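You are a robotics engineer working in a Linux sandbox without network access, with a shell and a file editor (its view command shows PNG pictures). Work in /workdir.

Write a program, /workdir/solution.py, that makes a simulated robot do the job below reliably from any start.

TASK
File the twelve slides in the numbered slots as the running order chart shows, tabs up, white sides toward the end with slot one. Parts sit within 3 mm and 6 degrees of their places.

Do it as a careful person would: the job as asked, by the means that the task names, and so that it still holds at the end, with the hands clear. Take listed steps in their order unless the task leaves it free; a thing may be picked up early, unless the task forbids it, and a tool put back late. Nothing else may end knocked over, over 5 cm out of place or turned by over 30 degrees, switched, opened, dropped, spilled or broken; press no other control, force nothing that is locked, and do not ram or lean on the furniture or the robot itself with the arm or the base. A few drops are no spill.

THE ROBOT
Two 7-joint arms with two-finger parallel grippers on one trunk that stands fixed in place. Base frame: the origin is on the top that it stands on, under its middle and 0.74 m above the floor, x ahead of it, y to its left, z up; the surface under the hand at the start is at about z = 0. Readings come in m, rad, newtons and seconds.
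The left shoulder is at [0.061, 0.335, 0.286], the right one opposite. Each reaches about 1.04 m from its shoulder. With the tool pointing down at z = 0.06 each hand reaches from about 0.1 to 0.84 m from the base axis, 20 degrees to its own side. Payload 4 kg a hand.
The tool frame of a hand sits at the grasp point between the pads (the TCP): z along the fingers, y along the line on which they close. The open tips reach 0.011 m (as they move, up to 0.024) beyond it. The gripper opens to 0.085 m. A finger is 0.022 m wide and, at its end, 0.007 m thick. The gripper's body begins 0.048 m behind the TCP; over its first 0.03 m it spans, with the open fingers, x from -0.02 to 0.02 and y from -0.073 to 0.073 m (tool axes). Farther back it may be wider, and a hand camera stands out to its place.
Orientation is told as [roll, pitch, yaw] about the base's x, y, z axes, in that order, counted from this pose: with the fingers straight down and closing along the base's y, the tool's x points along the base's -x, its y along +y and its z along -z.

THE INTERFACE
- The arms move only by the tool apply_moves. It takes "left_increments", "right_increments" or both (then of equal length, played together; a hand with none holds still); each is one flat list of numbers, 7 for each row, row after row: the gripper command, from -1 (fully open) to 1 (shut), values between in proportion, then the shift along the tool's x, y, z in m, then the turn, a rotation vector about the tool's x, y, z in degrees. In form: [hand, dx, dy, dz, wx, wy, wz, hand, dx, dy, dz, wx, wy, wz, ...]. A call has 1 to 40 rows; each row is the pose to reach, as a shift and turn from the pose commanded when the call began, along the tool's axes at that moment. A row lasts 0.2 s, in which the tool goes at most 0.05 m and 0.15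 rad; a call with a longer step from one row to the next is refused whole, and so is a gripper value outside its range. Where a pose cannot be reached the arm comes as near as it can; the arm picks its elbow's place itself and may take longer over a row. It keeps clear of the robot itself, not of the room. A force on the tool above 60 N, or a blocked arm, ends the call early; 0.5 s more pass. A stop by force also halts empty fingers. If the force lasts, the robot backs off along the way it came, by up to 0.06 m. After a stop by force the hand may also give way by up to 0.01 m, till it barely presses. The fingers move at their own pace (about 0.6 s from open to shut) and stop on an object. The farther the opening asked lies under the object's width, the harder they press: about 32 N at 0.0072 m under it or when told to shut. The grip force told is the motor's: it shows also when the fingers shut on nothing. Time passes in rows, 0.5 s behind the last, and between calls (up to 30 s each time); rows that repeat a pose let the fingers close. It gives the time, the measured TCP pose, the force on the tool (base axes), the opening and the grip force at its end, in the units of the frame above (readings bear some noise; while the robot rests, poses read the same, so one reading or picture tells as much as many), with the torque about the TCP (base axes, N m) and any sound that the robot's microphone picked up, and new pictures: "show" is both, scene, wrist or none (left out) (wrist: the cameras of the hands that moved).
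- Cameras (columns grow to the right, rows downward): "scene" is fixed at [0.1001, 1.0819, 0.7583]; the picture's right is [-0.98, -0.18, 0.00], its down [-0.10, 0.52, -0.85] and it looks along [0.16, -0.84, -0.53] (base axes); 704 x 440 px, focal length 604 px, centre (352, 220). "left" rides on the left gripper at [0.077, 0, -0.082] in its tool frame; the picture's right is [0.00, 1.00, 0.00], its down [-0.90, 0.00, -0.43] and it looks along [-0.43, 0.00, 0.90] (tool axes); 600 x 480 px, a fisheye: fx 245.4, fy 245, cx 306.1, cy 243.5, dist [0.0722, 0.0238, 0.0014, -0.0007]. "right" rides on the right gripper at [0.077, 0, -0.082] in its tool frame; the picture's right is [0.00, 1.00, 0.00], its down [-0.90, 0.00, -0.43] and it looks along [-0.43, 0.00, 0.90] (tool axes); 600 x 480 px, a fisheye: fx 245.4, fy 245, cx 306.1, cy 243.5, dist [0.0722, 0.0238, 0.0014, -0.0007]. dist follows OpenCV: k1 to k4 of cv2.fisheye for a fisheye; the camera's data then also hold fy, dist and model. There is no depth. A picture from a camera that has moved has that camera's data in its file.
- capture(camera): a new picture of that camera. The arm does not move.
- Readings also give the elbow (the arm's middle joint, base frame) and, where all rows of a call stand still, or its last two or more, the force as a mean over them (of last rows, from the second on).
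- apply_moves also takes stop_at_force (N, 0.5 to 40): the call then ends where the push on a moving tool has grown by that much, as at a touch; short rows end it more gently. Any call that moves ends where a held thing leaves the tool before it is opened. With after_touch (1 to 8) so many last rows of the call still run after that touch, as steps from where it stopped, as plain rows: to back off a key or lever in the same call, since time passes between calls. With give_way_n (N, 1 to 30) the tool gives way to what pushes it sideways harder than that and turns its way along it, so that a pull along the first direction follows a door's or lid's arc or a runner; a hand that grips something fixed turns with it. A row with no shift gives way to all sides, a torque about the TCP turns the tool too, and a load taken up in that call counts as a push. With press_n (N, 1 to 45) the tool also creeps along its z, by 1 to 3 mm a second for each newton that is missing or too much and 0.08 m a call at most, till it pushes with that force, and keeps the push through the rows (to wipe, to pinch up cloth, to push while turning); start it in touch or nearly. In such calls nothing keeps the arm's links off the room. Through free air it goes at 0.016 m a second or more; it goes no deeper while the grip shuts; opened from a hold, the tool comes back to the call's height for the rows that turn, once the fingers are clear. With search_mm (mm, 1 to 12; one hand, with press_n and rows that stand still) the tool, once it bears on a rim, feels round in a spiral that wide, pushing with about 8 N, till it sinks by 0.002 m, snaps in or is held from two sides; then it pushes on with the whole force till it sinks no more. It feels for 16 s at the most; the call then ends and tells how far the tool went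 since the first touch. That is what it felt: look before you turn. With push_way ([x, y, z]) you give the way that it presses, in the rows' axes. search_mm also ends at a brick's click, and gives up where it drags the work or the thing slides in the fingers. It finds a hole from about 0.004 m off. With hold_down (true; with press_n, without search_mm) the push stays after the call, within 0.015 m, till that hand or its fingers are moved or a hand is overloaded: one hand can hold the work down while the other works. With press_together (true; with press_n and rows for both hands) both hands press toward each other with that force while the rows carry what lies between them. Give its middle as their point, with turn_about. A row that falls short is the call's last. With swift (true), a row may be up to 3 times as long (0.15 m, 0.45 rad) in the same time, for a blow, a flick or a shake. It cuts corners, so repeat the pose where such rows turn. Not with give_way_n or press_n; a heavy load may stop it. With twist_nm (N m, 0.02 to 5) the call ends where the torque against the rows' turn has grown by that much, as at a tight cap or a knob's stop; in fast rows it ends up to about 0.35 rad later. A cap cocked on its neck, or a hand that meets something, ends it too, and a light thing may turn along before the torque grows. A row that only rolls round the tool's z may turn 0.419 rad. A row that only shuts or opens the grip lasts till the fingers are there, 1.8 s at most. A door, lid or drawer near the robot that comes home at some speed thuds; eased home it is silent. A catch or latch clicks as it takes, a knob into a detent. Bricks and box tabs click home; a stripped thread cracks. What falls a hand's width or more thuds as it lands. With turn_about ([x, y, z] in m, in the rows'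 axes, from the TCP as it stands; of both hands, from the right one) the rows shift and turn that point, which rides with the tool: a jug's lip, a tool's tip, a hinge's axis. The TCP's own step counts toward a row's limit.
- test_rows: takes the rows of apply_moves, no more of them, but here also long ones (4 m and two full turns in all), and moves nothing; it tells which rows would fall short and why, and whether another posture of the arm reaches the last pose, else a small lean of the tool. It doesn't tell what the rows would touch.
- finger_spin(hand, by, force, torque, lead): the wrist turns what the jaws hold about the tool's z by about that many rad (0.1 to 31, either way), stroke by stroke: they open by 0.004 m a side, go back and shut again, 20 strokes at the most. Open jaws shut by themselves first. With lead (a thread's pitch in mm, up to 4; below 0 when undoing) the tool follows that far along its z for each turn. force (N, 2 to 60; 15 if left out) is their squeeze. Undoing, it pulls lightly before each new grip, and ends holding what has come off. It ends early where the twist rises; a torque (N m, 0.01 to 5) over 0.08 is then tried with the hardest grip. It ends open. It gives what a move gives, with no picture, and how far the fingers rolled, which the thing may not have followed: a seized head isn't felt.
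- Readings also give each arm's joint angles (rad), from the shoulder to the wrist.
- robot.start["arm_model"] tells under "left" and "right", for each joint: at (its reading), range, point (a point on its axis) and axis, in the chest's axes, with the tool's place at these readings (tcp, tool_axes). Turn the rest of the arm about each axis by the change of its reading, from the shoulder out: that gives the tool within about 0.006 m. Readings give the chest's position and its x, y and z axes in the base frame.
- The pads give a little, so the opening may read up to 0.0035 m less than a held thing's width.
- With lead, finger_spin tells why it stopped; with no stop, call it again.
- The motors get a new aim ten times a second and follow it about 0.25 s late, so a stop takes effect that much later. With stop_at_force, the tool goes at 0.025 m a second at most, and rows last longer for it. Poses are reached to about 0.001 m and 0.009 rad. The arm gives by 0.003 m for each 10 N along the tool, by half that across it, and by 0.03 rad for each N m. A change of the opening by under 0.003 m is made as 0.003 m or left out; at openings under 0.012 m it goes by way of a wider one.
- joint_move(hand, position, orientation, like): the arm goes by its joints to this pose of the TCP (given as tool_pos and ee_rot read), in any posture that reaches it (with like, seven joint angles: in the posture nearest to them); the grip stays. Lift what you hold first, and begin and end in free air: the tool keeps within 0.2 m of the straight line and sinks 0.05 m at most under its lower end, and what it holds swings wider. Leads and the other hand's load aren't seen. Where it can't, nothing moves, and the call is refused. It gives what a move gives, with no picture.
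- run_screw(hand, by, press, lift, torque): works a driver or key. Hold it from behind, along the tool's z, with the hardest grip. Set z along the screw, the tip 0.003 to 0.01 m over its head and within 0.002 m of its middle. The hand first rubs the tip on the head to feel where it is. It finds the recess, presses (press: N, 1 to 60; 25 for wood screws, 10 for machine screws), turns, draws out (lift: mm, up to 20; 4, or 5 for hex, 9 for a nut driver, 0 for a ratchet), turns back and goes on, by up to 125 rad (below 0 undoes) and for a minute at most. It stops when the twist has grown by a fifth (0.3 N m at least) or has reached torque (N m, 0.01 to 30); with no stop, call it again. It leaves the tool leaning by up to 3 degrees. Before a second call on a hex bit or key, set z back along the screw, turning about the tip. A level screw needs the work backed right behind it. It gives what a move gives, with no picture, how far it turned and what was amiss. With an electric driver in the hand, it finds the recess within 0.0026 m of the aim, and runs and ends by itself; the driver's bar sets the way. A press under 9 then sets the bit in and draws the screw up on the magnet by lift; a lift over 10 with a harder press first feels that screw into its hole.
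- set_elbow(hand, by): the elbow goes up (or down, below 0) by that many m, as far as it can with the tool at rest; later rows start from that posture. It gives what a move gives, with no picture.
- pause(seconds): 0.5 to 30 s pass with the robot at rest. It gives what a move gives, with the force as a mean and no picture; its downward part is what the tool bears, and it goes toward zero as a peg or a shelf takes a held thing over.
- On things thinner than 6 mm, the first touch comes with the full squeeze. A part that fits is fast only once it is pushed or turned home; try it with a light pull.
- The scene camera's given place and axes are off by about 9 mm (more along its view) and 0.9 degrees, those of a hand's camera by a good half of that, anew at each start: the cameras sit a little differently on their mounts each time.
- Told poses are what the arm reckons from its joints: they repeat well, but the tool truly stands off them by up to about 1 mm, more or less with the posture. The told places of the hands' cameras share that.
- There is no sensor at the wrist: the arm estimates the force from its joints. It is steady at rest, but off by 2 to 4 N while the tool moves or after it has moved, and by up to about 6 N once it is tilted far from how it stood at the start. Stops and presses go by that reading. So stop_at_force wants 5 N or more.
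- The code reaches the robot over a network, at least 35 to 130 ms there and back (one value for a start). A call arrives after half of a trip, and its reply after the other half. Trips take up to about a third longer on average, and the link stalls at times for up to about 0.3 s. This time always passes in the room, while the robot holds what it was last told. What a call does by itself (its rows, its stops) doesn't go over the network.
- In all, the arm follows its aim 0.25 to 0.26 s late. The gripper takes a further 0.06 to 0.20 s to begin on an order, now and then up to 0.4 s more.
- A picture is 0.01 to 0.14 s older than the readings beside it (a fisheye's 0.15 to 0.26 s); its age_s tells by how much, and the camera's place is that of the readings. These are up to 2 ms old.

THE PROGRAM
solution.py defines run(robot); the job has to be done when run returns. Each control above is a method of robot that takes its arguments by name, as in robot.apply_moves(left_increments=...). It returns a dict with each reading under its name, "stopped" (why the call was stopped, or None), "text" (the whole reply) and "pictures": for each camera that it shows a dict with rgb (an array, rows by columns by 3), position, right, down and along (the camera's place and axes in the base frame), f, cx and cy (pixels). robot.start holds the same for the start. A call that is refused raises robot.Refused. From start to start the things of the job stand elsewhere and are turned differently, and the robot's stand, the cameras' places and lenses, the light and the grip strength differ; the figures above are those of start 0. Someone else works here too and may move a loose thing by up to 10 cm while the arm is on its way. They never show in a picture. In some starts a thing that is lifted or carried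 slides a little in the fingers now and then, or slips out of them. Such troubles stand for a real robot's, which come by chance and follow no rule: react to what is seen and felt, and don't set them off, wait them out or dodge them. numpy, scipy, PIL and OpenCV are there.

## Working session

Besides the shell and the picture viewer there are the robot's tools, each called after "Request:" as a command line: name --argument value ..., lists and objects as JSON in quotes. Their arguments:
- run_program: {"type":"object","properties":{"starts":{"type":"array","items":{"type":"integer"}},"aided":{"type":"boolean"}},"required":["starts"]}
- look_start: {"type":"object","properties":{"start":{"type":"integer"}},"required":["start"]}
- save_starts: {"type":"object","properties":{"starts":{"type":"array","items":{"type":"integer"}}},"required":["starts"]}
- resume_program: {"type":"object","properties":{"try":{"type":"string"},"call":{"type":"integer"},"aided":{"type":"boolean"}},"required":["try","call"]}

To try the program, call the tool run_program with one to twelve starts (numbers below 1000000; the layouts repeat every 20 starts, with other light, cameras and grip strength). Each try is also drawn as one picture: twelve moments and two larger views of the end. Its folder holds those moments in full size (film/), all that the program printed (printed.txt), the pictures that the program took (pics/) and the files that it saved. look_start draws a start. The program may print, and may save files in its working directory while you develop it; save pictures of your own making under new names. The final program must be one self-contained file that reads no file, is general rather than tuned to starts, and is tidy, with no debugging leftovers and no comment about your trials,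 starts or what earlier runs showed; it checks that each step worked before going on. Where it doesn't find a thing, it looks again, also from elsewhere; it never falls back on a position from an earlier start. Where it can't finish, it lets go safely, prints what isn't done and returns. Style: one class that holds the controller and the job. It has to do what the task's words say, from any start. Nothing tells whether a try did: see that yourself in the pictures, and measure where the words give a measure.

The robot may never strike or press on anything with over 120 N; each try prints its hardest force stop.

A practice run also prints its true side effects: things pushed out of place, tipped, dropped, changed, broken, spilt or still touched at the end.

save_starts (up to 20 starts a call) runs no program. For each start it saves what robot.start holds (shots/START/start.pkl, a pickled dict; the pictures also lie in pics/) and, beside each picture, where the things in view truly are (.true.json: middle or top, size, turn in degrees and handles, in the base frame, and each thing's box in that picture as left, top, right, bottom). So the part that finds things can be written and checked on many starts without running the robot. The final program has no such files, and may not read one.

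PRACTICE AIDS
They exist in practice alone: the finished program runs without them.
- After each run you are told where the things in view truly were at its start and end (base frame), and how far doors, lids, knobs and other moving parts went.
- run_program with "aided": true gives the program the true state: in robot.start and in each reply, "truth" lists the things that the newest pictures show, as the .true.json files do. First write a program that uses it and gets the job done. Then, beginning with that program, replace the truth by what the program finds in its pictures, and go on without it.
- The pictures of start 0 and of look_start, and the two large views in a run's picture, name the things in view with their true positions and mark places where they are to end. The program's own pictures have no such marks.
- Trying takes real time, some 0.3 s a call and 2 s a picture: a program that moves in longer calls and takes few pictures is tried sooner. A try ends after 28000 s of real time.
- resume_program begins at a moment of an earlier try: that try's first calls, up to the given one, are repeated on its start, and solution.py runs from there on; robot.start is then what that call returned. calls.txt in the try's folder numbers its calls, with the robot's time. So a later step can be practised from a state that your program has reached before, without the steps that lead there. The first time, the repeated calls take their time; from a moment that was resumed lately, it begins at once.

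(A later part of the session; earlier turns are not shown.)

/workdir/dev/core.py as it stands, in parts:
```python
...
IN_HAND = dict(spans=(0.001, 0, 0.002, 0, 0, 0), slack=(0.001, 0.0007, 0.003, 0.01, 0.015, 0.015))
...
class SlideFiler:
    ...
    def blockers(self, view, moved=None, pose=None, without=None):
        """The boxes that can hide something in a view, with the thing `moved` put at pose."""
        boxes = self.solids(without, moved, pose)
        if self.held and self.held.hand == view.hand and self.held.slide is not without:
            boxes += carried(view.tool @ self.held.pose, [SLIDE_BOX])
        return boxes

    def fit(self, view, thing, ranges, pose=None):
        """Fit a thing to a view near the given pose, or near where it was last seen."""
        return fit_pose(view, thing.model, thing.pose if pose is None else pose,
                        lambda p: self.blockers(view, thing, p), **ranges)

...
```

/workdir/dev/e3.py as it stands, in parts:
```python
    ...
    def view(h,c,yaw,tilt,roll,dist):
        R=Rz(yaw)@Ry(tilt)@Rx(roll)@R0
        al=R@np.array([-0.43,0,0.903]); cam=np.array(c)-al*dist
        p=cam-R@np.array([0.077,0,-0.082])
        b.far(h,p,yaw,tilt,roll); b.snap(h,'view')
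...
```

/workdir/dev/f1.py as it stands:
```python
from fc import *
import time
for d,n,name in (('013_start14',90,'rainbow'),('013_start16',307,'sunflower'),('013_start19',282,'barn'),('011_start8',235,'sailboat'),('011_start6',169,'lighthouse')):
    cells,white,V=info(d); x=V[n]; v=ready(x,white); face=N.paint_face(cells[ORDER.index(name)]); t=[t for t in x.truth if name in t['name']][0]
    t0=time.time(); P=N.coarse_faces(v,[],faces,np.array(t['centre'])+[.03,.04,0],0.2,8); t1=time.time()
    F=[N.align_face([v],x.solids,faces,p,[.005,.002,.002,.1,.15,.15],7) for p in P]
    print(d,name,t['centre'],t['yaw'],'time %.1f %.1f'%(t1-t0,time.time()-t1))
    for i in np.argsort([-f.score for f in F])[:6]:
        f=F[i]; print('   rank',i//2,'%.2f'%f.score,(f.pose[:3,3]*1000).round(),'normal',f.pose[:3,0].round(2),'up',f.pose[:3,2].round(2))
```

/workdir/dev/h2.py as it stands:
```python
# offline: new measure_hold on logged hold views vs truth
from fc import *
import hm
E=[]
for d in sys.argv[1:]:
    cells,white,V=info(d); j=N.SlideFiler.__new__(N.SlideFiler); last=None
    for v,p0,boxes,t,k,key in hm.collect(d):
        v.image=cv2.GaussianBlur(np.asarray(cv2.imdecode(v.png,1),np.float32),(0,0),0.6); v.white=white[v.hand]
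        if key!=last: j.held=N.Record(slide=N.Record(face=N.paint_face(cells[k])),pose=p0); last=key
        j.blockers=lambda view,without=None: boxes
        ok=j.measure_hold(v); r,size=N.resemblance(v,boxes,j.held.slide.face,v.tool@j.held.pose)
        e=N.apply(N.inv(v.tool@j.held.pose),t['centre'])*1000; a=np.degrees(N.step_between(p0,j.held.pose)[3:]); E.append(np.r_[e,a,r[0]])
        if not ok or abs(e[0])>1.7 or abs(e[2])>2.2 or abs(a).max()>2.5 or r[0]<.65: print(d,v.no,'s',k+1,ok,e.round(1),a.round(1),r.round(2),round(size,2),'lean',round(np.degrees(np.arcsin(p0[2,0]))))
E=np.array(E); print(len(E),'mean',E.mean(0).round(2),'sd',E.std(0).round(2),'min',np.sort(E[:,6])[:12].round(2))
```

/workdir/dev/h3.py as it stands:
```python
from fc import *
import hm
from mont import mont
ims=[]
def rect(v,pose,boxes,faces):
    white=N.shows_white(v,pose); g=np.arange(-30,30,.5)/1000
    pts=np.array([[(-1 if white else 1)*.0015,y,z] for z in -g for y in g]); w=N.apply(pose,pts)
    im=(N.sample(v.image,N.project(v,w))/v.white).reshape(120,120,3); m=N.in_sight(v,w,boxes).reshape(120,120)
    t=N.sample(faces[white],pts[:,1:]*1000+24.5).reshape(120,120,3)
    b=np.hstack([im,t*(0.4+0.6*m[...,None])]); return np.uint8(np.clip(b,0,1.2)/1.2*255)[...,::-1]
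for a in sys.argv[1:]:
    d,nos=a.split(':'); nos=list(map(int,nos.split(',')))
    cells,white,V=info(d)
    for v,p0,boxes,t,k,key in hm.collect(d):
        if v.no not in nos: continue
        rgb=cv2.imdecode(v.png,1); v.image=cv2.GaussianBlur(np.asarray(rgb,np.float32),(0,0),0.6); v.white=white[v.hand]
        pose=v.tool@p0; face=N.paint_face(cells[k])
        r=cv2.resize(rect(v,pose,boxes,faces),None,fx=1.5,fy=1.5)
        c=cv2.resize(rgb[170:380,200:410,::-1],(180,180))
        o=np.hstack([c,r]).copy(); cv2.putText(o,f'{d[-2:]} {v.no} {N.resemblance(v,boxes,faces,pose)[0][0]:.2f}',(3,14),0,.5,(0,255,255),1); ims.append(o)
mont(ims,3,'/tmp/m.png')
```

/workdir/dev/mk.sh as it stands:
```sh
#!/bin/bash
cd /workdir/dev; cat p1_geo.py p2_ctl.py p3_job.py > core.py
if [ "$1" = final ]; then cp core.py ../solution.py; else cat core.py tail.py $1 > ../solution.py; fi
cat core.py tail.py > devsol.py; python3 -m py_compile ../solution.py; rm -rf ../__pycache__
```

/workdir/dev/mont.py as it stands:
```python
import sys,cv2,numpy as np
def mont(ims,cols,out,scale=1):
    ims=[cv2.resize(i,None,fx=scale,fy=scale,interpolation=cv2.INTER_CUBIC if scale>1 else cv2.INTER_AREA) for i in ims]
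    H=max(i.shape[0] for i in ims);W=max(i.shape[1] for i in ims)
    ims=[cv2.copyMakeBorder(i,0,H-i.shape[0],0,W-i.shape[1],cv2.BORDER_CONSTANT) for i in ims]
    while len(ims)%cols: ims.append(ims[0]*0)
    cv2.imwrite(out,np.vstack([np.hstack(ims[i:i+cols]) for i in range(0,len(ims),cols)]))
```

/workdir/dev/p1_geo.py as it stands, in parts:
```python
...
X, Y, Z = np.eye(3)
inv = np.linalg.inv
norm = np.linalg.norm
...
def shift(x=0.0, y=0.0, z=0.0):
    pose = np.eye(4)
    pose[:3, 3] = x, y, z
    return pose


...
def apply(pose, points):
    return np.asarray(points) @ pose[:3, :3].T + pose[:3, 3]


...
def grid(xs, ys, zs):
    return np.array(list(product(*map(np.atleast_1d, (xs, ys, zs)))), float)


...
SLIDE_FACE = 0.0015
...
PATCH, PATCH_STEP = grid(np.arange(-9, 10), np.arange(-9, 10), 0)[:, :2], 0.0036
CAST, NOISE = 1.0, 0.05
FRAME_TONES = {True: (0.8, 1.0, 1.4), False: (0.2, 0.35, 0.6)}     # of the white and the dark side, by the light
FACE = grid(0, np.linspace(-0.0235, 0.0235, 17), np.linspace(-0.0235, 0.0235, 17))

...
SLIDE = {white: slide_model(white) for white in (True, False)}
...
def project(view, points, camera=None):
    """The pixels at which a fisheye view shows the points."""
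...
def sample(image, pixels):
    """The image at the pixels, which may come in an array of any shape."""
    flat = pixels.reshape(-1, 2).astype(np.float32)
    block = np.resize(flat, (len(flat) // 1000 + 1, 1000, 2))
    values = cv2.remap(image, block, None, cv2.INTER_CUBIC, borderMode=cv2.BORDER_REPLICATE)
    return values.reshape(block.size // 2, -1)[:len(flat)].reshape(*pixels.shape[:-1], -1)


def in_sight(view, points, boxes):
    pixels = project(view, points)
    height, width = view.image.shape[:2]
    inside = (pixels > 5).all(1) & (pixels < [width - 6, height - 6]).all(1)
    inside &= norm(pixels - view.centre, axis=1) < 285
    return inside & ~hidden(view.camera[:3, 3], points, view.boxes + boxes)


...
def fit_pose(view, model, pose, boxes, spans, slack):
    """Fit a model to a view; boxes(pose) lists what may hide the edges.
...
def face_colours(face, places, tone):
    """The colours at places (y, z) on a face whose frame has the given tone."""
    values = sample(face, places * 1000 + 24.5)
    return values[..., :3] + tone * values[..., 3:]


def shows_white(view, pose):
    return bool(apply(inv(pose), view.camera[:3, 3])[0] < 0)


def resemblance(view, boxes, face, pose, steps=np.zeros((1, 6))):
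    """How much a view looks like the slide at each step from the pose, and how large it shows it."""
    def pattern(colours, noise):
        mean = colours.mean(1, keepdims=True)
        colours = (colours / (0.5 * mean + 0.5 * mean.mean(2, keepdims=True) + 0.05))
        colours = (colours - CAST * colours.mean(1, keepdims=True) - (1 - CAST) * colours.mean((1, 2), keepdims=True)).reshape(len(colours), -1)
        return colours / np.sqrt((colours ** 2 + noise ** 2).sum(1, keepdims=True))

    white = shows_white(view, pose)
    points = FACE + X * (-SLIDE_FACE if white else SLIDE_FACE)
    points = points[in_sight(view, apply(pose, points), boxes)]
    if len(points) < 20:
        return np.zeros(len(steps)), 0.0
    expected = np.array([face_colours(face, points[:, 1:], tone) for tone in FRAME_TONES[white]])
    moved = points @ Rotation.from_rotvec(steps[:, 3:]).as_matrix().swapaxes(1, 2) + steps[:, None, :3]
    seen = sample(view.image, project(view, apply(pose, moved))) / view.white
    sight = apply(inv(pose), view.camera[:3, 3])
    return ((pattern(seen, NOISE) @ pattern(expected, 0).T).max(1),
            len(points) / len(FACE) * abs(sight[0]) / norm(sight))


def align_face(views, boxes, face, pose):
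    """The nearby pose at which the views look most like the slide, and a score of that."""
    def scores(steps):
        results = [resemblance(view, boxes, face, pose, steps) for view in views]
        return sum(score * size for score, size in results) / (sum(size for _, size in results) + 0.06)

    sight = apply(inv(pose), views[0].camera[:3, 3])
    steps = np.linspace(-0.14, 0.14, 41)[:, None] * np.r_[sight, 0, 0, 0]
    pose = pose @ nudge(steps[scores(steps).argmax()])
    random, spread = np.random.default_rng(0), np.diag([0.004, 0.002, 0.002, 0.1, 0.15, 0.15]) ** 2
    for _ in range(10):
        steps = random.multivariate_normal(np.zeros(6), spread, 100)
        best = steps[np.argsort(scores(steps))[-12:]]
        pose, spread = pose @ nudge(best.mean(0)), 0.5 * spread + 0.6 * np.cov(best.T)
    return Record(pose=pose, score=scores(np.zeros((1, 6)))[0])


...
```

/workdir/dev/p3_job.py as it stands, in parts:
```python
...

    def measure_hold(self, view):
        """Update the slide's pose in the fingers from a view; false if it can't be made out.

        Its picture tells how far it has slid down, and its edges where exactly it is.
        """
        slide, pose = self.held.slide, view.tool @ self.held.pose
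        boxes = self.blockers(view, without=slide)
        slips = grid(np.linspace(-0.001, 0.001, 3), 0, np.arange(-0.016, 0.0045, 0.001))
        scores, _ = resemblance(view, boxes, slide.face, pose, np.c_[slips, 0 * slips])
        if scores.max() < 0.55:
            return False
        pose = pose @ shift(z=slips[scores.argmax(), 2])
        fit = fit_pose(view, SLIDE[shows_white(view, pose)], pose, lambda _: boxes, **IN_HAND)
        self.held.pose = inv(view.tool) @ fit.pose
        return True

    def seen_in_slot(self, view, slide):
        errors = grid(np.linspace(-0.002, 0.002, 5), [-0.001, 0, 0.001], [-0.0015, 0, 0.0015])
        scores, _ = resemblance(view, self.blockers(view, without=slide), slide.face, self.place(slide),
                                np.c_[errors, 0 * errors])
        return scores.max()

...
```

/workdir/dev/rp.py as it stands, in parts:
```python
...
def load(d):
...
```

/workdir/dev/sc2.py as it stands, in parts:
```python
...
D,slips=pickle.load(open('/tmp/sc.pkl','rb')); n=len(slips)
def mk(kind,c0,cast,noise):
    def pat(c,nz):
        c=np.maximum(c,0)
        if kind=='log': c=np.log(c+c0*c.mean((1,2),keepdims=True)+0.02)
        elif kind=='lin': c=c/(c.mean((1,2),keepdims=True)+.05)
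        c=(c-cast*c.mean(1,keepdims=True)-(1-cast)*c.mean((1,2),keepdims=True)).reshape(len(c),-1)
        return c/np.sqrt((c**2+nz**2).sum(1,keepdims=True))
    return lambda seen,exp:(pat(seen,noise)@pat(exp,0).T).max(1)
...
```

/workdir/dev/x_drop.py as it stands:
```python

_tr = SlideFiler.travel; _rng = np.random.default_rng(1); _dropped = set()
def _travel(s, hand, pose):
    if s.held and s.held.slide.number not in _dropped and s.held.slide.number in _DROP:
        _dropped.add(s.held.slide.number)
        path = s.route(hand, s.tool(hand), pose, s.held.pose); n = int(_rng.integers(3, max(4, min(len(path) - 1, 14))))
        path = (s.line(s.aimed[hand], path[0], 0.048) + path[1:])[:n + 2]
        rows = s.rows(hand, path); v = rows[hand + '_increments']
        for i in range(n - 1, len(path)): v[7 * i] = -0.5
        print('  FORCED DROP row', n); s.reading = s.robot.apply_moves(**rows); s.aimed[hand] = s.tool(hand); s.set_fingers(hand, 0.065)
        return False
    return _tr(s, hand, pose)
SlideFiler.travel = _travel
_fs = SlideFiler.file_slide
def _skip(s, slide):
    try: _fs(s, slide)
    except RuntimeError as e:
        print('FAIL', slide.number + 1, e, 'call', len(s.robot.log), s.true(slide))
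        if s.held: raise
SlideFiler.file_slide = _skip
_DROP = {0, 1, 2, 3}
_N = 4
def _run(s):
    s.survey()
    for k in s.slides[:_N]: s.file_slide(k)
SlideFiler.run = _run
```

```bash
cd /workdir/dev; cat > sc3.py <<'E'
exec(open('sc2.py').read().split('for h in')[0])
f=mk('lin',0,1,.05); out={}
for d,no,k,faces,S in D:
    white,pts,seen=S[.0222]; T=(0.8,1,1.4) if white else (0.2,.3,.45,.7)
    s=f(seen,np.array([N.face_colours(faces[k],pts[:,1:],t) for t in T]))[:n]
    z=slips[s.argmax(),2]
    if s.max()<.62 or abs(z)>.0025 or s.max()-s[abs(slips[:,2])>.0035].max()<.04: print(d,no,k+1,white,round(s.max(),2),round(z*1000),s.reshape(9,-1).max(0).round(2)); out.setdefault(d,[]).append(str(no))
open('/tmp/args','w').write(' '.join(d+':'+','.join(v) for d,v in out.items()))
E
python3 sc3.py; sed -i 's/t=N.sample(faces\[white\],pts\[:,1:\]\*1000+24.5)/t=N.face_colours(faces,pts[:,1:],1. if white else .35)/' h3.py; python3 h3.py $(cat /tmp/args)
```

```text
013_start11 57 1 False 0.46 -11 [0.45 0.46 0.44 0.41 0.37 0.33 0.3  0.26 0.21 0.19 0.22 0.22 0.22 0.2
 0.11 0.2  0.2 ]
013_start11 126 4 False 0.89 -3 [0.22 0.27 0.32 0.35 0.41 0.49 0.59 0.69 0.81 0.89 0.88 0.89 0.89 0.86
 0.8  0.69 0.61]
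013_start11 129 4 False 0.9 -3 [0.21 0.26 0.31 0.35 0.42 0.51 0.61 0.73 0.85 0.9  0.88 0.88 0.89 0.85
 0.77 0.67 0.6 ]
013_start11 148 5 False 0.89 -3 [0.25 0.33 0.35 0.43 0.54 0.59 0.72 0.82 0.85 0.89 0.88 0.87 0.88 0.83
 0.77 0.68 0.61]
013_start11 151 5 False 0.89 -2 [0.21 0.27 0.3  0.43 0.51 0.6  0.75 0.83 0.87 0.89 0.89 0.88 0.87 0.82
 0.76 0.66 0.61]
013_start11 192 7 False 0.86 -3 [0.28 0.27 0.29 0.34 0.37 0.49 0.61 0.72 0.83 0.86 0.85 0.85 0.85 0.8
 0.71 0.64 0.53]
013_start11 195 7 False 0.86 -3 [0.32 0.31 0.3  0.32 0.36 0.44 0.57 0.67 0.8  0.86 0.85 0.85 0.85 0.81
 0.73 0.66 0.57]
013_start11 236 9 False 0.86 -2 [0.23 0.26 0.31 0.38 0.44 0.52 0.64 0.78 0.85 0.86 0.86 0.86 0.84 0.73
 0.59 0.46 0.32]
013_start11 239 9 False 0.86 -3 [0.26 0.27 0.3  0.37 0.43 0.5  0.62 0.75 0.84 0.86 0.86 0.86 0.85 0.78
 0.63 0.5  0.37]
013_start11 258 10 False 0.87 -3 [0.25 0.28 0.34 0.39 0.47 0.57 0.63 0.73 0.84 0.87 0.86 0.86 0.86 0.8
 0.73 0.68 0.54]
013_start11 283 11 False 0.86 -3 [0.44 0.34 0.27 0.27 0.26 0.31 0.44 0.65 0.8  0.86 0.84 0.83 0.84 0.74
 0.65 0.54 0.4 ]
013_start11 299 12 False 0.6 -1 [0.21 0.2  0.2  0.19 0.15 0.16 0.2  0.25 0.33 0.44 0.53 0.6  0.6  0.59
 0.56 0.5  0.51]
013_start22 327 10 False 0.8 -2 [0.35 0.38 0.43 0.47 0.52 0.59 0.65 0.72 0.79 0.8  0.8  0.79 0.77 0.71
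 0.65 0.58 0.49]
013_start22 330 10 False 0.88 -3 [0.43 0.46 0.47 0.52 0.59 0.66 0.72 0.81 0.87 0.88 0.88 0.87 0.85 0.79
 0.74 0.66 0.57]
013_start14 63 1 False 0.57 -2 [0.48 0.49 0.49 0.49 0.46 0.43 0.41 0.36 0.33 0.45 0.57 0.56 0.56 0.54
 0.52 0.43 0.33]
013_start14 85 2 False 0.59 4 [ 0.12  0.11  0.1   0.08  0.05  0.02 -0.02 -0.05 -0.01  0.16  0.37  0.45
  0.47  0.47  0.52  0.57  0.59]
013_start19 64 1 True 0.94 -3 [0.03 0.11 0.2  0.3  0.41 0.52 0.65 0.78 0.88 0.94 0.93 0.93 0.93 0.91
 0.92 0.88 0.81]
013_start19 131 4 False 0.75 -3 [0.15 0.17 0.23 0.27 0.33 0.42 0.5  0.61 0.7  0.75 0.73 0.73 0.73 0.7
 0.64 0.56 0.47]
013_start19 134 4 False 0.84 -3 [0.2  0.24 0.29 0.35 0.43 0.52 0.6  0.72 0.81 0.84 0.82 0.82 0.82 0.78
 0.7  0.61 0.52]
013_start19 257 9 False 0.89 -3 [0.3  0.32 0.35 0.41 0.48 0.54 0.65 0.76 0.85 0.89 0.88 0.87 0.87 0.82
 0.71 0.6  0.48]
013_start19 260 9 False 0.91 -3 [0.37 0.38 0.39 0.45 0.5  0.55 0.65 0.76 0.85 0.91 0.89 0.89 0.9  0.86
 0.76 0.64 0.5 ]
013_start19 314 12 False 0.61 -3 [0.27 0.27 0.24 0.21 0.2  0.24 0.32 0.45 0.55 0.61 0.6  0.6  0.59 0.56
 0.56 0.56 0.58]
013_start19 317 12 False 0.84 -3 [0.1  0.08 0.13 0.25 0.37 0.51 0.64 0.73 0.81 0.84 0.83 0.82 0.82 0.78
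 0.73 0.69 0.63]
013_start19 320 12 False 0.83 -3 [0.12 0.09 0.16 0.28 0.39 0.52 0.65 0.74 0.81 0.83 0.83 0.82 0.81 0.75
 0.7  0.66 0.63]
013_start19 327 12 False 0.86 -3 [0.25 0.22 0.19 0.22 0.34 0.46 0.61 0.72 0.81 0.86 0.85 0.85 0.84 0.82
 0.76 0.72 0.66]
013_start19 333 12 False 0.84 -3 [0.08 0.07 0.11 0.21 0.34 0.48 0.62 0.72 0.8  0.84 0.83 0.82 0.82 0.78
 0.73 0.69 0.64]
013_start19 345 12 False 0.84 -3 [0.1  0.08 0.1  0.19 0.32 0.46 0.6  0.71 0.79 0.84 0.83 0.83 0.82 0.79
 0.73 0.7  0.65]
013_start19 348 12 False 0.83 -3 [0.09 0.07 0.09 0.17 0.3  0.43 0.58 0.69 0.78 0.83 0.83 0.83 0.82 0.79
 0.74 0.7  0.65]
013_start13 85 2 False 0.84 -3 [0.27 0.22 0.2  0.27 0.37 0.41 0.56 0.69 0.76 0.84 0.83 0.82 0.82 0.76
 0.65 0.63 0.58]
013_start13 129 4 False 0.85 -4 [0.26 0.31 0.37 0.46 0.55 0.65 0.76 0.83 0.85 0.83 0.84 0.83 0.82 0.78
 0.69 0.61 0.51]
013_start13 132 4 False 0.89 -4 [0.24 0.29 0.35 0.41 0.5  0.61 0.71 0.83 0.89 0.88 0.88 0.86 0.87 0.84
 0.77 0.67 0.56]
013_start13 175 6 False 0.83 -3 [0.3  0.31 0.33 0.36 0.43 0.49 0.57 0.7  0.8  0.83 0.82 0.82 0.82 0.76
 0.64 0.56 0.47]
013_start13 197 7 False 0.92 -3 [0.35 0.36 0.39 0.42 0.49 0.62 0.71 0.84 0.91 0.92 0.92 0.91 0.89 0.81
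 0.74 0.62 0.51]
013_start13 200 7 False 0.92 -3 [0.36 0.36 0.39 0.41 0.46 0.56 0.66 0.8  0.9  0.92 0.92 0.91 0.91 0.85
 0.77 0.69 0.57]
013_start13 219 8 False 0.92 -2 [0.33 0.37 0.42 0.46 0.52 0.63 0.67 0.76 0.88 0.9  0.92 0.92 0.91 0.82
 0.76 0.69 0.52]
013_start13 266 10 False 0.91 -3 [0.44 0.46 0.48 0.52 0.57 0.65 0.72 0.77 0.87 0.91 0.9  0.9  0.87 0.78
 0.75 0.64 0.51]
013_start13 283 11 False 0.61 0 [0.02 0.04 0.04 0.05 0.05 0.05 0.04 0.03 0.07 0.15 0.35 0.57 0.61 0.6
 0.57 0.48 0.42]
013_start16 167 6 False 0.86 -3 [0.4  0.39 0.4  0.38 0.37 0.35 0.33 0.42 0.76 0.86 0.83 0.84 0.84 0.77
 0.66 0.57 0.49]
013_start17 61 1 False 0.47 -11 [0.47 0.47 0.46 0.43 0.39 0.35 0.31 0.26 0.23 0.18 0.13 0.1  0.1  0.13
 0.28 0.34 0.37]
013_start17 237 9 True 0.91 -3 [0.28 0.31 0.36 0.39 0.47 0.57 0.65 0.73 0.84 0.91 0.89 0.91 0.9  0.89
 0.79 0.7  0.6 ]
013_start17 243 9 True 0.5 -1 [0.16 0.17 0.15 0.12 0.16 0.21 0.26 0.33 0.42 0.49 0.49 0.5  0.48 0.48
 0.4  0.34 0.26]
013_start17 303 12 False 0.58 -1 [0.4  0.39 0.4  0.38 0.34 0.31 0.29 0.27 0.36 0.49 0.58 0.58 0.58 0.57
 0.54 0.53 0.54]
013_start18 54 1 False 0.46 -11 [0.45 0.46 0.43 0.38 0.35 0.31 0.24 0.21 0.14 0.07 0.04 0.07 0.07 0.07
 0.19 0.44 0.44]
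013_start18 57 1 False 0.61 1 [0.52 0.52 0.52 0.52 0.49 0.47 0.44 0.39 0.38 0.36 0.37 0.51 0.6  0.61
 0.58 0.53 0.5 ]
013_start18 79 2 False 0.77 1 [0.23 0.2  0.18 0.16 0.13 0.09 0.1  0.25 0.3  0.41 0.54 0.64 0.74 0.77
 0.77 0.76 0.75]
013_start18 82 2 False 0.83 1 [0.41 0.41 0.4  0.41 0.38 0.35 0.33 0.41 0.44 0.52 0.62 0.71 0.8  0.83
 0.82 0.81 0.79]
013_start18 166 6 True 0.86 -3 [0.35 0.32 0.29 0.23 0.28 0.39 0.47 0.57 0.77 0.86 0.85 0.86 0.85 0.85
 0.75 0.57 0.52]
013_start18 172 6 True 0.5 1 [0.21 0.22 0.2  0.16 0.13 0.11 0.15 0.28 0.38 0.45 0.49 0.49 0.47 0.5
 0.42 0.3  0.3 ]
013_start18 302 12 False 0.61 -1 [0.3  0.29 0.28 0.24 0.2  0.17 0.15 0.13 0.23 0.4  0.54 0.61 0.6  0.59
 0.54 0.59 0.59]
013_start26 64 1 True 0.95 2 [-0.07 -0.07 -0.02  0.04  0.12  0.19  0.27  0.37  0.47  0.58  0.77  0.91
  0.94  0.93  0.95  0.94  0.93]
013_start26 147 5 False 0.79 -3 [0.15 0.2  0.25 0.32 0.4  0.47 0.56 0.67 0.76 0.79 0.79 0.77 0.79 0.78
 0.77 0.78 0.75]
013_start26 150 5 False 0.9 -2 [0.29 0.33 0.38 0.44 0.51 0.59 0.68 0.77 0.85 0.89 0.9  0.87 0.9  0.88
 0.88 0.89 0.86]
013_start26 153 5 False 0.92 -2 [0.36 0.39 0.44 0.48 0.54 0.6  0.67 0.75 0.83 0.89 0.92 0.91 0.91 0.91
 0.88 0.91 0.89]
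013_start26 191 7 True 0.65 0 [0.42 0.41 0.41 0.45 0.5  0.54 0.59 0.63 0.65 0.64 0.61 0.64 0.65 0.63
 0.61 0.64 0.64]
013_start26 194 7 True 0.84 -1 [-0.07  0.04  0.19  0.38  0.53  0.68  0.77  0.81  0.79  0.73  0.82  0.84
  0.81  0.73  0.82  0.84  0.8 ]
013_start26 197 7 True 0.5 4 [-0.1  -0.11 -0.12 -0.03  0.09  0.21  0.33  0.42  0.47  0.49  0.45  0.46
  0.5   0.5   0.46  0.47  0.5 ]
013_start26 262 10 False 0.87 -3 [0.19 0.24 0.31 0.38 0.47 0.54 0.64 0.77 0.86 0.87 0.87 0.85 0.85 0.79
 0.73 0.64 0.52]
013_start26 265 10 False 0.87 -3 [0.34 0.37 0.41 0.46 0.52 0.6  0.67 0.75 0.83 0.87 0.86 0.86 0.86 0.82
 0.75 0.71 0.62]
013_start26 268 10 False 0.9 -3 [0.39 0.43 0.45 0.49 0.56 0.65 0.71 0.8  0.88 0.9  0.9  0.89 0.89 0.84
 0.78 0.73 0.63]
013_start26 311 11 False 0.8 1 [0.61 0.6  0.59 0.54 0.51 0.42 0.36 0.34 0.34 0.38 0.46 0.61 0.75 0.8
 0.79 0.79 0.79]
013_start26 314 11 False 0.85 2 [0.62 0.63 0.63 0.61 0.59 0.51 0.45 0.42 0.41 0.45 0.49 0.61 0.76 0.84
 0.85 0.85 0.84]Traceback (most recent call last):
  File "/workdir/dev/h3.py", line 18, in <module>
    r=cv2.resize(rect(v,pose,boxes,faces),None,fx=1.5,fy=1.5)
                                   ^^^^^
NameError: name 'faces' is not defined. Did you mean: 'face'?
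```

View /tmp/m.png

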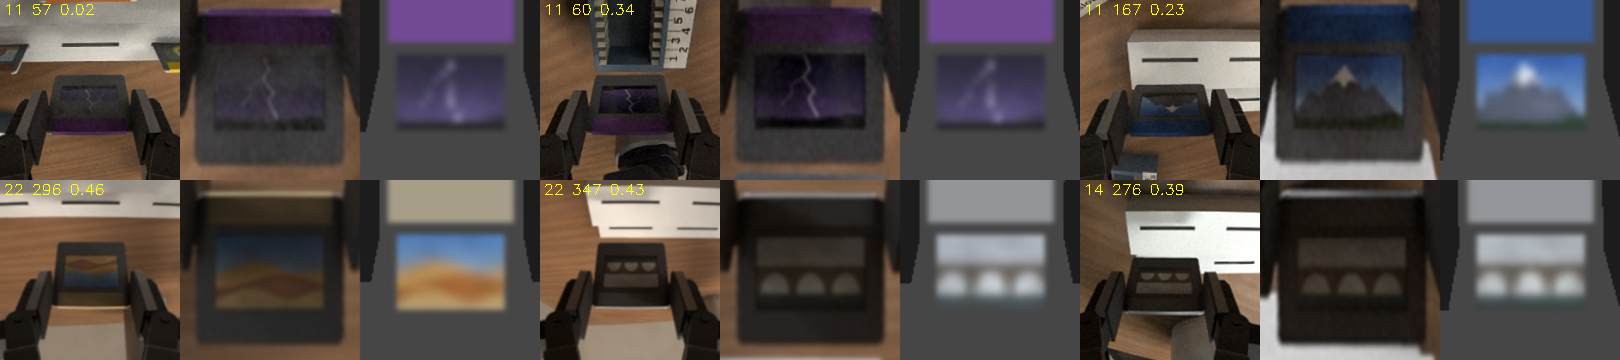

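```bash
cd /workdir/dev; sed -i 's/face=N.paint_face/faces=N.paint_face/' h3.py f1.py; cat > sc2.py <<'E'
import pickle,numpy as np,devsol as N
D,slips=pickle.load(open('/tmp/sc.pkl','rb')); mid=(slips[:,0]==0); n=len(slips)
def mk(grad,noise):
    def f(seen,exp,pts):
        B=np.linalg.qr(np.c_[np.ones(len(pts)),pts[:,1:]])[0]
        def pat(c,nz):
            c=c/(c.mean((1,2),keepdims=True)+.05)
            g=c.mean(2,keepdims=True)
            c=c-c.mean(1,keepdims=True)
            if grad==1: c=c-B@(B.T@c)
            if grad==2: c=c-B@(B.T@c.mean(2,keepdims=True))
            if grad==3: c=c-B@(B.T@c.mean(2,keepdims=True)); c=c-0.5*c.mean(2,keepdims=True)
            c=c.reshape(len(c),-1)
            return c/np.sqrt((c**2+nz**2).sum(1,keepdims=True))
        return (pat(seen,noise)@pat(exp,0).T).max(1)
    return f
if __name__=='__main__':
 for h in (.0222,):
  for tones in ((0.2,.35,.6),(0.2,.3,.45,.7)):
   for a in ((0,.05),(1,.05),(2,.05),(3,.04),(2,.03)):
    f=mk(*a); P=[];Z=[];G=[];O=[];M=[]
    for d,no,k,faces,S in D:
        white,pts,seen=S[h]; T=(0.8,1,1.4) if white else tones
        ex=lambda k:np.array([N.face_colours(faces[k],pts[:,1:],t) for t in T])
        s=f(seen,ex(k),pts); P.append(s[:n].max()); Z.append(slips[mid][s[:n][mid].argmax(),2]); G.append(s[n:].max()); M.append(s[:n][abs(slips[:,2])<.0025].max()-s[:n][abs(slips[:,2])>.0055].max())
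        O.append(f(seen[:n],ex((k+1)%12),pts).max())
    P=np.array(P);Z=np.array(Z)*1000
    print(h,len(tones),a,'pos mean %.2f low'%P.mean(),np.sort(P)[[0,1,3,10]].round(2),'z sd %.2f max %.0f'%(Z.std(),abs(Z).max()),'margin',np.sort(M)[[0,1,3,10]].round(2),'neg',np.percentile(G,[50,95,100]).round(2),'other',np.percentile(O,[50,95]).round(2))
E
python3 sc2.py;  python3 h3.py 013_start17:61,243,303 013_start18:54,172,57 013_start26:191,197,194
```

```text
0.0222 3 (0, 0.05) pos mean 0.82 low [0.39 0.4  0.5  0.6 ] z sd 1.33 max 12 margin [-0.22 -0.2   0.06  0.14] neg [0.39 0.6  0.76] other [0.45 0.84]
0.0222 3 (1, 0.05) pos mean 0.87 low [0.46 0.49 0.53 0.71] z sd 0.95 max 4 margin [0.   0.03 0.05 0.17] neg [0.41 0.62 0.73] other [0.57 0.84]
0.0222 3 (2, 0.05) pos mean 0.88 low [0.49 0.52 0.56 0.72] z sd 0.95 max 4 margin [0.05 0.05 0.07 0.17] neg [0.4  0.6  0.73] other [0.54 0.82]
0.0222 3 (3, 0.04) pos mean 0.88 low [0.54 0.55 0.59 0.76] z sd 0.94 max 3 margin [0.04 0.06 0.08 0.18] neg [0.33 0.54 0.69] other [0.42 0.7 ]
0.0222 3 (2, 0.03) pos mean 0.89 low [0.5  0.53 0.58 0.73] z sd 0.95 max 4 margin [0.05 0.06 0.07 0.17] neg [0.4  0.62 0.74] other [0.54 0.83]
0.0222 4 (0, 0.05) pos mean 0.84 low [0.46 0.46 0.5  0.61] z sd 1.45 max 12 margin [-0.27 -0.24  0.06  0.16] neg [0.39 0.6  0.76] other [0.46 0.84]
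0.0222 4 (1, 0.05) pos mean 0.88 low [0.46 0.49 0.58 0.71] z sd 0.98 max 4 margin [-0.02  0.02  0.05  0.16] neg [0.42 0.61 0.73] other [0.58 0.84]
0.0222 4 (2, 0.05) pos mean 0.89 low [0.49 0.52 0.6  0.73] z sd 0.98 max 4 margin [0.04 0.05 0.07 0.17] neg [0.41 0.6  0.73] other [0.54 0.82]
0.0222 4 (3, 0.04) pos mean 0.89 low [0.54 0.55 0.59 0.78] z sd 0.95 max 3 margin [0.04 0.06 0.07 0.17] neg [0.33 0.54 0.69] other [0.42 0.7 ]
0.0222 4 (2, 0.03) pos mean 0.89 low [0.5  0.53 0.62 0.74] z sd 0.98 max 4 margin [0.04 0.05 0.07 0.17] neg [0.41 0.62 0.73] other [0.54 0.83]
```

View /tmp/m.png

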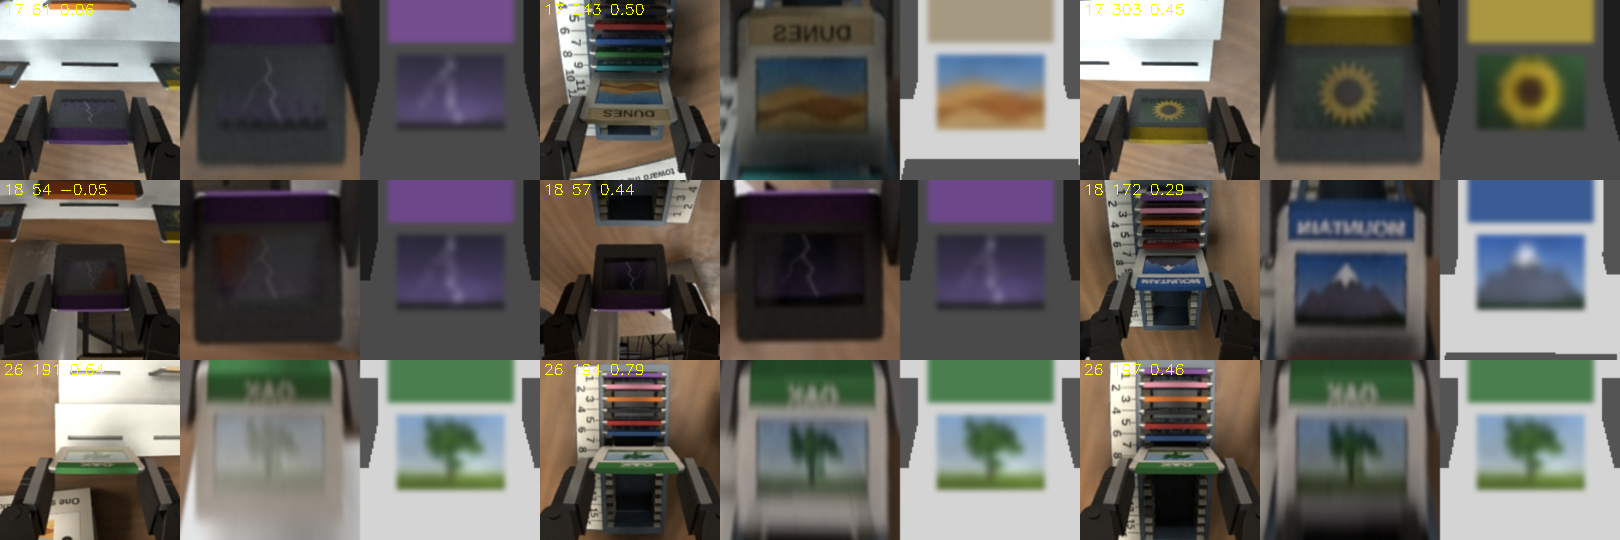

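```bash
cd /workdir/dev; python3 - <<'E'
s=open('p1_geo.py').read()
a=s.index('def resemblance('); b=s.index('def align_face')
s=s[:a]+'''def resemblance(view, boxes, face, pose, steps=np.zeros((1, 6))):
    """How much a view looks like the slide at each step from the pose, and how large it shows it.

    Colour casts and even shading don't count, and hue counts more than brightness.
    """
    def pattern(colours, noise):
        colours = (colours - colours.mean(1, keepdims=True)) / (colours.mean((1, 2), keepdims=True) + 0.05)
        colours -= shading @ (shading.T @ colours.mean(2, keepdims=True))
        colours = (colours - 0.5 * colours.mean(2, keepdims=True)).reshape(len(colours), -1)
        return colours / np.sqrt((colours ** 2 + noise ** 2).sum(1, keepdims=True))

    white = shows_white(view, pose)
    points = FACE + X * (-SLIDE_FACE if white else SLIDE_FACE)
    points = points[in_sight(view, apply(pose, points), boxes)]
    if len(points) < 20:
        return np.zeros(len(steps)), 0.0
    shading = np.linalg.qr(points)[0]
    expected = np.array([face_colours(face, points[:, 1:], tone) for tone in FRAME_TONES[white]])
    moved = points @ Rotation.from_rotvec(steps[:, 3:]).as_matrix().swapaxes(1, 2) + steps[:, None, :3]
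    seen = sample(view.image, project(view, apply(pose, moved))) / view.white
    sight = apply(inv(pose), view.camera[:3, 3])
    return ((pattern(seen, 0.04) @ pattern(expected, 0).T).max(1),
            len(points) / len(FACE) * abs(sight[0]) / norm(sight))


'''+s[b:]
s=s.replace("CAST, NOISE = 1.0, 0.05\n","")
s=s.replace("FACE = grid(0, np.linspace(-0.0235, 0.0235, 17), np.linspace(-0.0235, 0.0235, 17))","FACE = grid(0, np.linspace(-0.0225, 0.0225, 17), np.linspace(-0.0225, 0.0225, 17))")
open('p1_geo.py','w').write(s)
s=open('p3_job.py').read()
a=s.index('    def measure_hold('); b=s.index('    def seen_in_slot')
s=s[:a]+'''    def measure_hold(self, view):
        """Update the slide's pose in the fingers from a view; false if it can't be made out.

        Its picture suggests how far it has slid down, and its edges tell where exactly it is.
        """
        def merit(fit):
            return fit.share + resemblance(view, boxes, slide.face, fit.pose)[0][0]

        slide, pose = self.held.slide, view.tool @ self.held.pose
        boxes = self.blockers(view, without=slide)
        slips = grid(0, 0, np.arange(-0.016, 0.0045, 0.001))
        scores, _ = resemblance(view, boxes, slide.face, pose, np.c_[slips, 0 * slips])
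        best = max((fit_pose(view, SLIDE[shows_white(view, pose)], pose @ shift(z=slip), lambda _: boxes, **IN_HAND)
                    for slip in (0, slips[scores.argmax(), 2])), key=merit)
        if merit(best) < 0.95:
            return False
        self.held.pose = inv(view.tool) @ best.pose
        return True

'''+s[b:]
open('p3_job.py','w').write(s)
s=open('h2.py').read()
s=s.replace("ok=j.measure_hold(v);","v.fits=[]; ok=j.measure_hold(v); sh=max(f.share for _,f in v.fits);").replace("np.r_[e,a,r[0]]","np.r_[e,a,r[0]+sh]").replace("r[0]<.65","r[0]+sh<1.25").replace("r.round(2),","r.round(2),round(sh,2),")
open('h2.py','w').write(s)
E
./mk.sh x_drop.py; python3 h2.py $(cd ../runs; ls -d 013* 012* 011_start{2,5,7,9}) | tail -50
```

```text
Traceback (most recent call last):
  File "/workdir/dev/h2.py", line 6, in <module>
    cells,white,V=info(d); j=N.SlideFiler.__new__(N.SlideFiler); last=None
                  ~~~~^^^
  File "/workdir/dev/fc.py", line 30, in info
    o=([N.blend(s) for s in sights],white,V); pickle.dump(o,open(c,'wb')); return o
        ~~~~~~~^^^
  File "/workdir/dev/devsol.py", line 542, in blend
    return Record(tab=np.average([seen.tab for seen in sights], 0, weights),
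                      ~~~~~~~~~~^^^^^^^^^^^^^^^^^^^^^^^^^^^^^^^^^^^^^^^^^^^
ZeroDivisionError: Weights sum to zero, can't be normalized
```

```bash
cd /workdir/dev; python3 h2.py $(cd ../runs; ls -d 013* 011_start{2,5,7,9} | grep -v start28) | tail -50
```

```text
Traceback (most recent call last):
  File "/workdir/dev/h2.py", line 6, in <module>
    cells,white,V=info(d); j=N.SlideFiler.__new__(N.SlideFiler); last=None
                  ~~~~^^^
  File "/workdir/dev/fc.py", line 30, in info
    o=([N.blend(s) for s in sights],white,V); pickle.dump(o,open(c,'wb')); return o
        ~~~~~~~^^^
  File "/workdir/dev/devsol.py", line 542, in blend
    return Record(tab=np.average([seen.tab for seen in sights], 0, weights),
                      ~~~~~~~~~~^^^^^^^^^^^^^^^^^^^^^^^^^^^^^^^^^^^^^^^^^^^
ZeroDivisionError: Weights sum to zero, can't be normalized
```

```bash
cd /workdir/dev; ls /tmp/fc_*; python3 h2.py $(cd ../runs; ls -d 013* | grep -v start28) 011_start6 011_start8| tail -50
```

```text
/tmp/fc_011_start6.pkl
/tmp/fc_011_start8.pkl
/tmp/fc_013_start11.pkl
/tmp/fc_013_start13.pkl
/tmp/fc_013_start14.pkl
/tmp/fc_013_start16.pkl
/tmp/fc_013_start17.pkl
/tmp/fc_013_start18.pkl
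/tmp/fc_013_start19.pkl
/tmp/fc_013_start22.pkl
/tmp/fc_013_start26.pkl
013_start13 219 s 8 True [-1.8  0.4  0.5] [-0.5 -0.1 -0.2] [0.92] 0.97 0.73 lean -10
013_start13 312 s 12 True [-1.9 -0.5 -0.3] [-0.2  0.3 -0.1] [0.9] 0.74 0.8 lean -19
013_start15 90 s 2 True [-1.8  0.9  0.5] [ 0.1  0.4 -0.2] [0.87] 0.99 0.6 lean 0
013_start15 205 s 7 True [-1.8  1.3 -0.6] [-0.1  0.2 -0.3] [0.91] 0.82 0.6 lean 0
013_start17 309 s 12 True [-1.8 -0.5 -1.4] [ 0.1  0.8 -0.4] [0.93] 0.73 0.61 lean 0
013_start18 54 s 1 True [0.1 1.2 0.5] [ 0.6 -0.2 -0.2] [0.46] 0.55 0.88 lean -28
013_start19 58 s 1 True [0.1 0.1 2.6] [-0. -0.  0.] [0.92] 0.89 0.42 lean -10
013_start26 311 s 11 True [ 0.1 -0.8  0.2] [-0.  -3.2  0. ] [0.85] 0.94 0.67 lean 0
013_start26 314 s 11 True [-0.1 -0.5  0.3] [ 0.  -3.2 -0. ] [0.87] 0.9 0.67 lean 0
011_start6 446 s 12 True [-1.3  0.1 -1.2] [-0.4 -2.9  0.4] [0.88] 0.75 0.76 lean -10
011_start6 449 s 12 True [-0.2 -0.2 -0.2] [-0.1 -3.6  0.1] [0.9] 0.74 0.77 lean -10
011_start6 457 s 12 True [-0.4  0.4 -0.1] [-0.  -4.3  0.4] [0.88] 0.75 0.77 lean -10
011_start6 460 s 12 True [ 0.  -0.3 -0.2] [-0.1 -4.6  0.5] [0.89] 0.79 0.78 lean -10
011_start6 468 s 12 True [-1.1  0.  -0.6] [ 0.1 -4.7  0.6] [0.88] 0.77 0.78 lean -10
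011_start6 471 s 12 True [-0.7  1.   0. ] [ 0.1 -4.8  0.5] [0.83] 0.88 0.78 lean -10
471 mean [-0.42  0.06 -0.03  0.05 -0.03 -0.09  1.77] sd [0.63 0.77 0.53 0.23 0.73 0.19 0.12] min [1.   1.29 1.31 1.35 1.4  1.44 1.44 1.44 1.46 1.47 1.47 1.48]
```

```bash
cd /workdir/dev; sed -i 's/merit(best) < 0.95/merit(best) < 0.9/' p3_job.py; sed -i 's/,p,\[.005,.002,.002,.1,.15,.15\],7)/,p)/' f1.py; ./mk.sh x_drop.py; python3 f1.py
```

```text
013_start14 rainbow [0.326, 0.201, 0.002] -93.0 time 1.4 1.0
   rank 0 0.87 [325. 207. -10.] normal [ 0.03  0.1  -0.99] up [ 1.   -0.07  0.02]
   rank 0 0.87 [325. 207. -10.] normal [ 0.03  0.1  -0.99] up [ 1.   -0.07  0.02]
   rank 1 0.86 [325. 207. -12.] normal [ 0.08  0.09 -0.99] up [ 0.99 -0.08  0.07]
   rank 1 0.81 [325. 209. -12.] normal [-0.19  0.72 -0.67] up [ 0.98  0.08 -0.19]
   rank 7 0.48 [533. 323. -16.] normal [-0.96 -0.27  0.07] up [ 0.17 -0.37  0.91]
   rank 7 0.46 [498. 280.  39.] normal [ 0.49 -0.39  0.78] up [ 0.8   0.55 -0.22]
013_start16 sunflower [0.408, -0.272, 0.041] -176.0 time 1.4 1.0
   rank 6 0.55 [ 491. -205.   48.] normal [-0.32  0.14 -0.94] up [ 0.95  0.08 -0.31]
   rank 3 0.55 [ 492. -206.   44.] normal [-0.21  0.26 -0.94] up [ 0.98  0.11 -0.19]
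   rank 6 0.55 [ 492. -204.   54.] normal [-0.03 -0.49 -0.87] up [ 1.    0.03 -0.05]
   rank 3 0.49 [ 492. -210.   42.] normal [ 0.38 -0.48 -0.79] up [0.92 0.18 0.34]
   rank 7 0.42 [ 492. -212.   33.] normal [ 0.42 -0.58 -0.7 ] up [0.91 0.26 0.32]
   rank 4 0.32 [ 490. -155.   29.] normal [-0.08  0.97 -0.23] up [1.   0.09 0.01]
013_start19 barn [0.091, -0.146, 0.002] -75.0 time 1.2 1.0
   rank 0 0.82 [  91. -147.    3.] normal [ 0.14  0.03 -0.99] up [0.96 0.26 0.14]
   rank 0 0.81 [  90. -147.    3.] normal [-0.48 -0.21 -0.85] up [ 0.83  0.2  -0.52]
   rank 1 0.57 [  93. -152.   41.] normal [-0.96 -0.01 -0.28] up [-0.03 -0.99  0.12]
   rank 6 0.56 [215. -76. -41.] normal [-0.56 -0.37  0.74] up [ 0.37 -0.91 -0.17]
   rank 6 0.56 [215. -76. -42.] normal [0.36 0.17 0.92] up [ 0.36 -0.93  0.03]
   rank 2 0.55 [ 209. -266.   52.] normal [-0.64 -0.55 -0.54] up [ 0.68 -0.08 -0.73]
011_start8 sailboat [0.136, 0.084, 0.002] 155.0 time 1.2 1.3
   rank 0 0.89 [137.  86.  -3.] normal [-0.03  0.12  0.99] up [ 0.46  0.88 -0.1 ]
   rank 0 0.89 [138.  87.  -2.] normal [-0.44 -0.61  0.65] up [0.22 0.63 0.74]
   rank 2 0.88 [142.  90. -15.] normal [-0.43 -0.48  0.76] up [0.25 0.75 0.61]
   rank 1 0.88 [137.  85.   1.] normal [0.13 0.03 0.99] up [ 0.39  0.92 -0.08]
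   rank 2 0.88 [139.  88.  -9.] normal [-0.22 -0.61  0.76] up [0.34 0.68 0.64]
   rank 1 0.85 [135.  81.  14.] normal [-0.68 -0.47  0.55] up [0.1  0.69 0.71]
011_start6 lighthouse [0.106, 0.157, 0.002] 14.0 time 1.1 1.3
   rank 0 0.83 [106. 155.   4.] normal [ 0.04 -0.05  1.  ] up [ 0.26 -0.96 -0.06]
   rank 0 0.83 [106. 155.   7.] normal [ 0.16 -0.61  0.78] up [ 0.18 -0.76 -0.63]
   rank 1 0.78 [109. 145.  42.] normal [ 0.58 -0.55  0.61] up [ 0.   -0.74 -0.67]
   rank 2 0.60 [113. 166. -22.] normal [0.92 0.06 0.39] up [ 0.21 -0.91 -0.35]
   rank 2 0.60 [114. 170. -34.] normal [-0.85 -0.33  0.42] up [ 0.22 -0.93 -0.29]
   rank 3 0.58 [155. 113.  58.] normal [-0.07 -0.06  1.  ] up [0.96 0.28 0.09]
```

Request:
run_program --starts '[0,1]' --aided true

```text
start 0: the program ran to its end; ended at 730 s after 411 calls; force stops 0; side effects: none; picture: runs/014_start0/film.png
truly, at the start (base frame, m): slide file middle [0.421, 0.01, 0.019], turned -170.0 degrees; lightning slide middle [0.313, -0.216, 0.031], turned -66.0 degrees; rainbow slide middle [0.241, 0.21, 0.031], turned -79.0 degrees; sunset slide middle [0.371, -0.19, 0.055], turned -66.0 degrees; moon slide middle [0.288, 0.303, 0.055], turned -79.0 degrees; lighthouse slide middle [0.209, 0.371, 0.031], turned -79.0 degrees; mountain slide middle [0.338, -0.115, 0.055], turned -66.0 degrees; oak slide middle [0.303, 0.223, 0.055], turned -79.0 degrees; sailboat slide middle [0.405, -0.265, 0.055], turned -66.0 degrees; dunes slide middle [0.225, 0.291, 0.031], turned -79.0 degrees; barn slide middle [0.279, -0.141, 0.031], turned -66.0 degrees; bridge slide middle [0.272, 0.384, 0.055], turned -79.0 degrees; sunflower slide middle [0.346, -0.291, 0.031], turned -66.0 degrees; viewing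 rack middle [0.342, -0.203, 0.02], turned -66.0 degrees; running order chart middle [0.666, 0.092, 0.133], turned -94.0 degrees; pen pot middle [0.69, -0.45, 0.049], turned -90.0 degrees
truly, at the end (base frame, m): slide file middle [0.42, 0.01, 0.019], turned -170.0 degrees; lightning slide middle [0.489, 0.012, 0.031], turned 100.0 degrees; rainbow slide middle [0.48, 0.009, 0.031], turned 100.0 degrees; sunset slide middle [0.514, -0.179, 0.002], turned -158.0 degrees; moon slide middle [0.462, 0.006, 0.031], turned 100.0 degrees; lighthouse slide middle [0.209, 0.371, 0.031], turned -79.0 degrees; mountain slide middle [0.338, -0.115, 0.055], turned -66.0 degrees; oak slide middle [0.306, 0.224, 0.055], turned -79.0 degrees; sailboat slide middle [0.405, -0.265, 0.055], turned -66.0 degrees; dunes slide middle [0.225, 0.291, 0.031], turned -79.0 degrees; barn slide middle [0.279, -0.141, 0.031], turned -66.0 degrees; bridge slide middle [0.272, 0.384, 0.055], turned -79.0 degrees; sunflower slide middle [0.346, -0.291, 0.031], turned -66.0 degrees; running order chart middle [0.666, 0.092, 0.133], turned -94.0 degrees; viewing rack middle [0.342, -0.203, 0.02], turned -66.0 degrees; viewing rack middle [0.256, 0.297, 0.02], turned -79.0 degrees

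start 1: the program ran to its end; ended at 866 s after 427 calls; force stops 0; side effects: sf sunset is still touched; picture: runs/014_start1/film.png
truly, at the start (base frame, m): slide file middle [0.371, 0.091, 0.019], turned 23.0 degrees; lightning slide middle [0.273, -0.202, 0.031], turned -87.0 degrees; rainbow slide middle [0.323, 0.234, 0.031], turned -64.0 degrees; sunset slide middle [0.337, -0.199, 0.055], turned -87.0 degrees; moon slide middle [0.345, 0.336, 0.055], turned -64.0 degrees; lighthouse slide middle [0.252, 0.382, 0.031], turned -64.0 degrees; mountain slide middle [0.333, -0.117, 0.055], turned -87.0 degrees; oak slide middle [0.38, 0.262, 0.055], turned -64.0 degrees; sailboat slide middle [0.341, -0.281, 0.055], turned -87.0 degrees; dunes slide middle [0.287, 0.308, 0.031], turned -64.0 degrees; barn slide middle [0.269, -0.12, 0.031], turned -87.0 degrees; bridge slide middle [0.309, 0.41, 0.055], turned -64.0 degrees; sunflower slide middle [0.277, -0.284, 0.031], turned -87.0 degrees; running order chart middle [0.625, -0.066, 0.133], turned -90.0 degrees; viewing rack middle [0.305, -0.2, 0.02], turned -87.0 degrees; pen pot middle [0.69, -0.45, 0.049], turned -90.0 degrees
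truly, at the end (base frame, m): slide file middle [0.371, 0.091, 0.019], turned 23.0 degrees; lightning slide middle [0.305, 0.073, 0.031], turned -67.0 degrees; rainbow slide middle [0.236, 0.267, 0.025], turned -150.0 degrees; sunset slide middle [0.294, 0.267, 0.212], turned 158.0 degrees; moon slide middle [0.345, 0.336, 0.055], turned -64.0 degrees; lighthouse slide middle [0.252, 0.382, 0.031], turned -64.0 degrees; mountain slide middle [0.333, -0.117, 0.055], turned -87.0 degrees; oak slide middle [0.38, 0.262, 0.055], turned -64.0 degrees; sailboat slide middle [0.341, -0.281, 0.055], turned -87.0 degrees; dunes slide middle [0.287, 0.308, 0.031], turned -64.0 degrees; barn slide middle [0.269, -0.12, 0.031], turned -87.0 degrees; bridge slide middle [0.309, 0.41, 0.055], turned -64.0 degrees; sunflower slide middle [0.277, -0.284, 0.031], turned -87.0 degrees; viewing rack middle [0.316, 0.322, 0.02], turned -64.0 degrees
```

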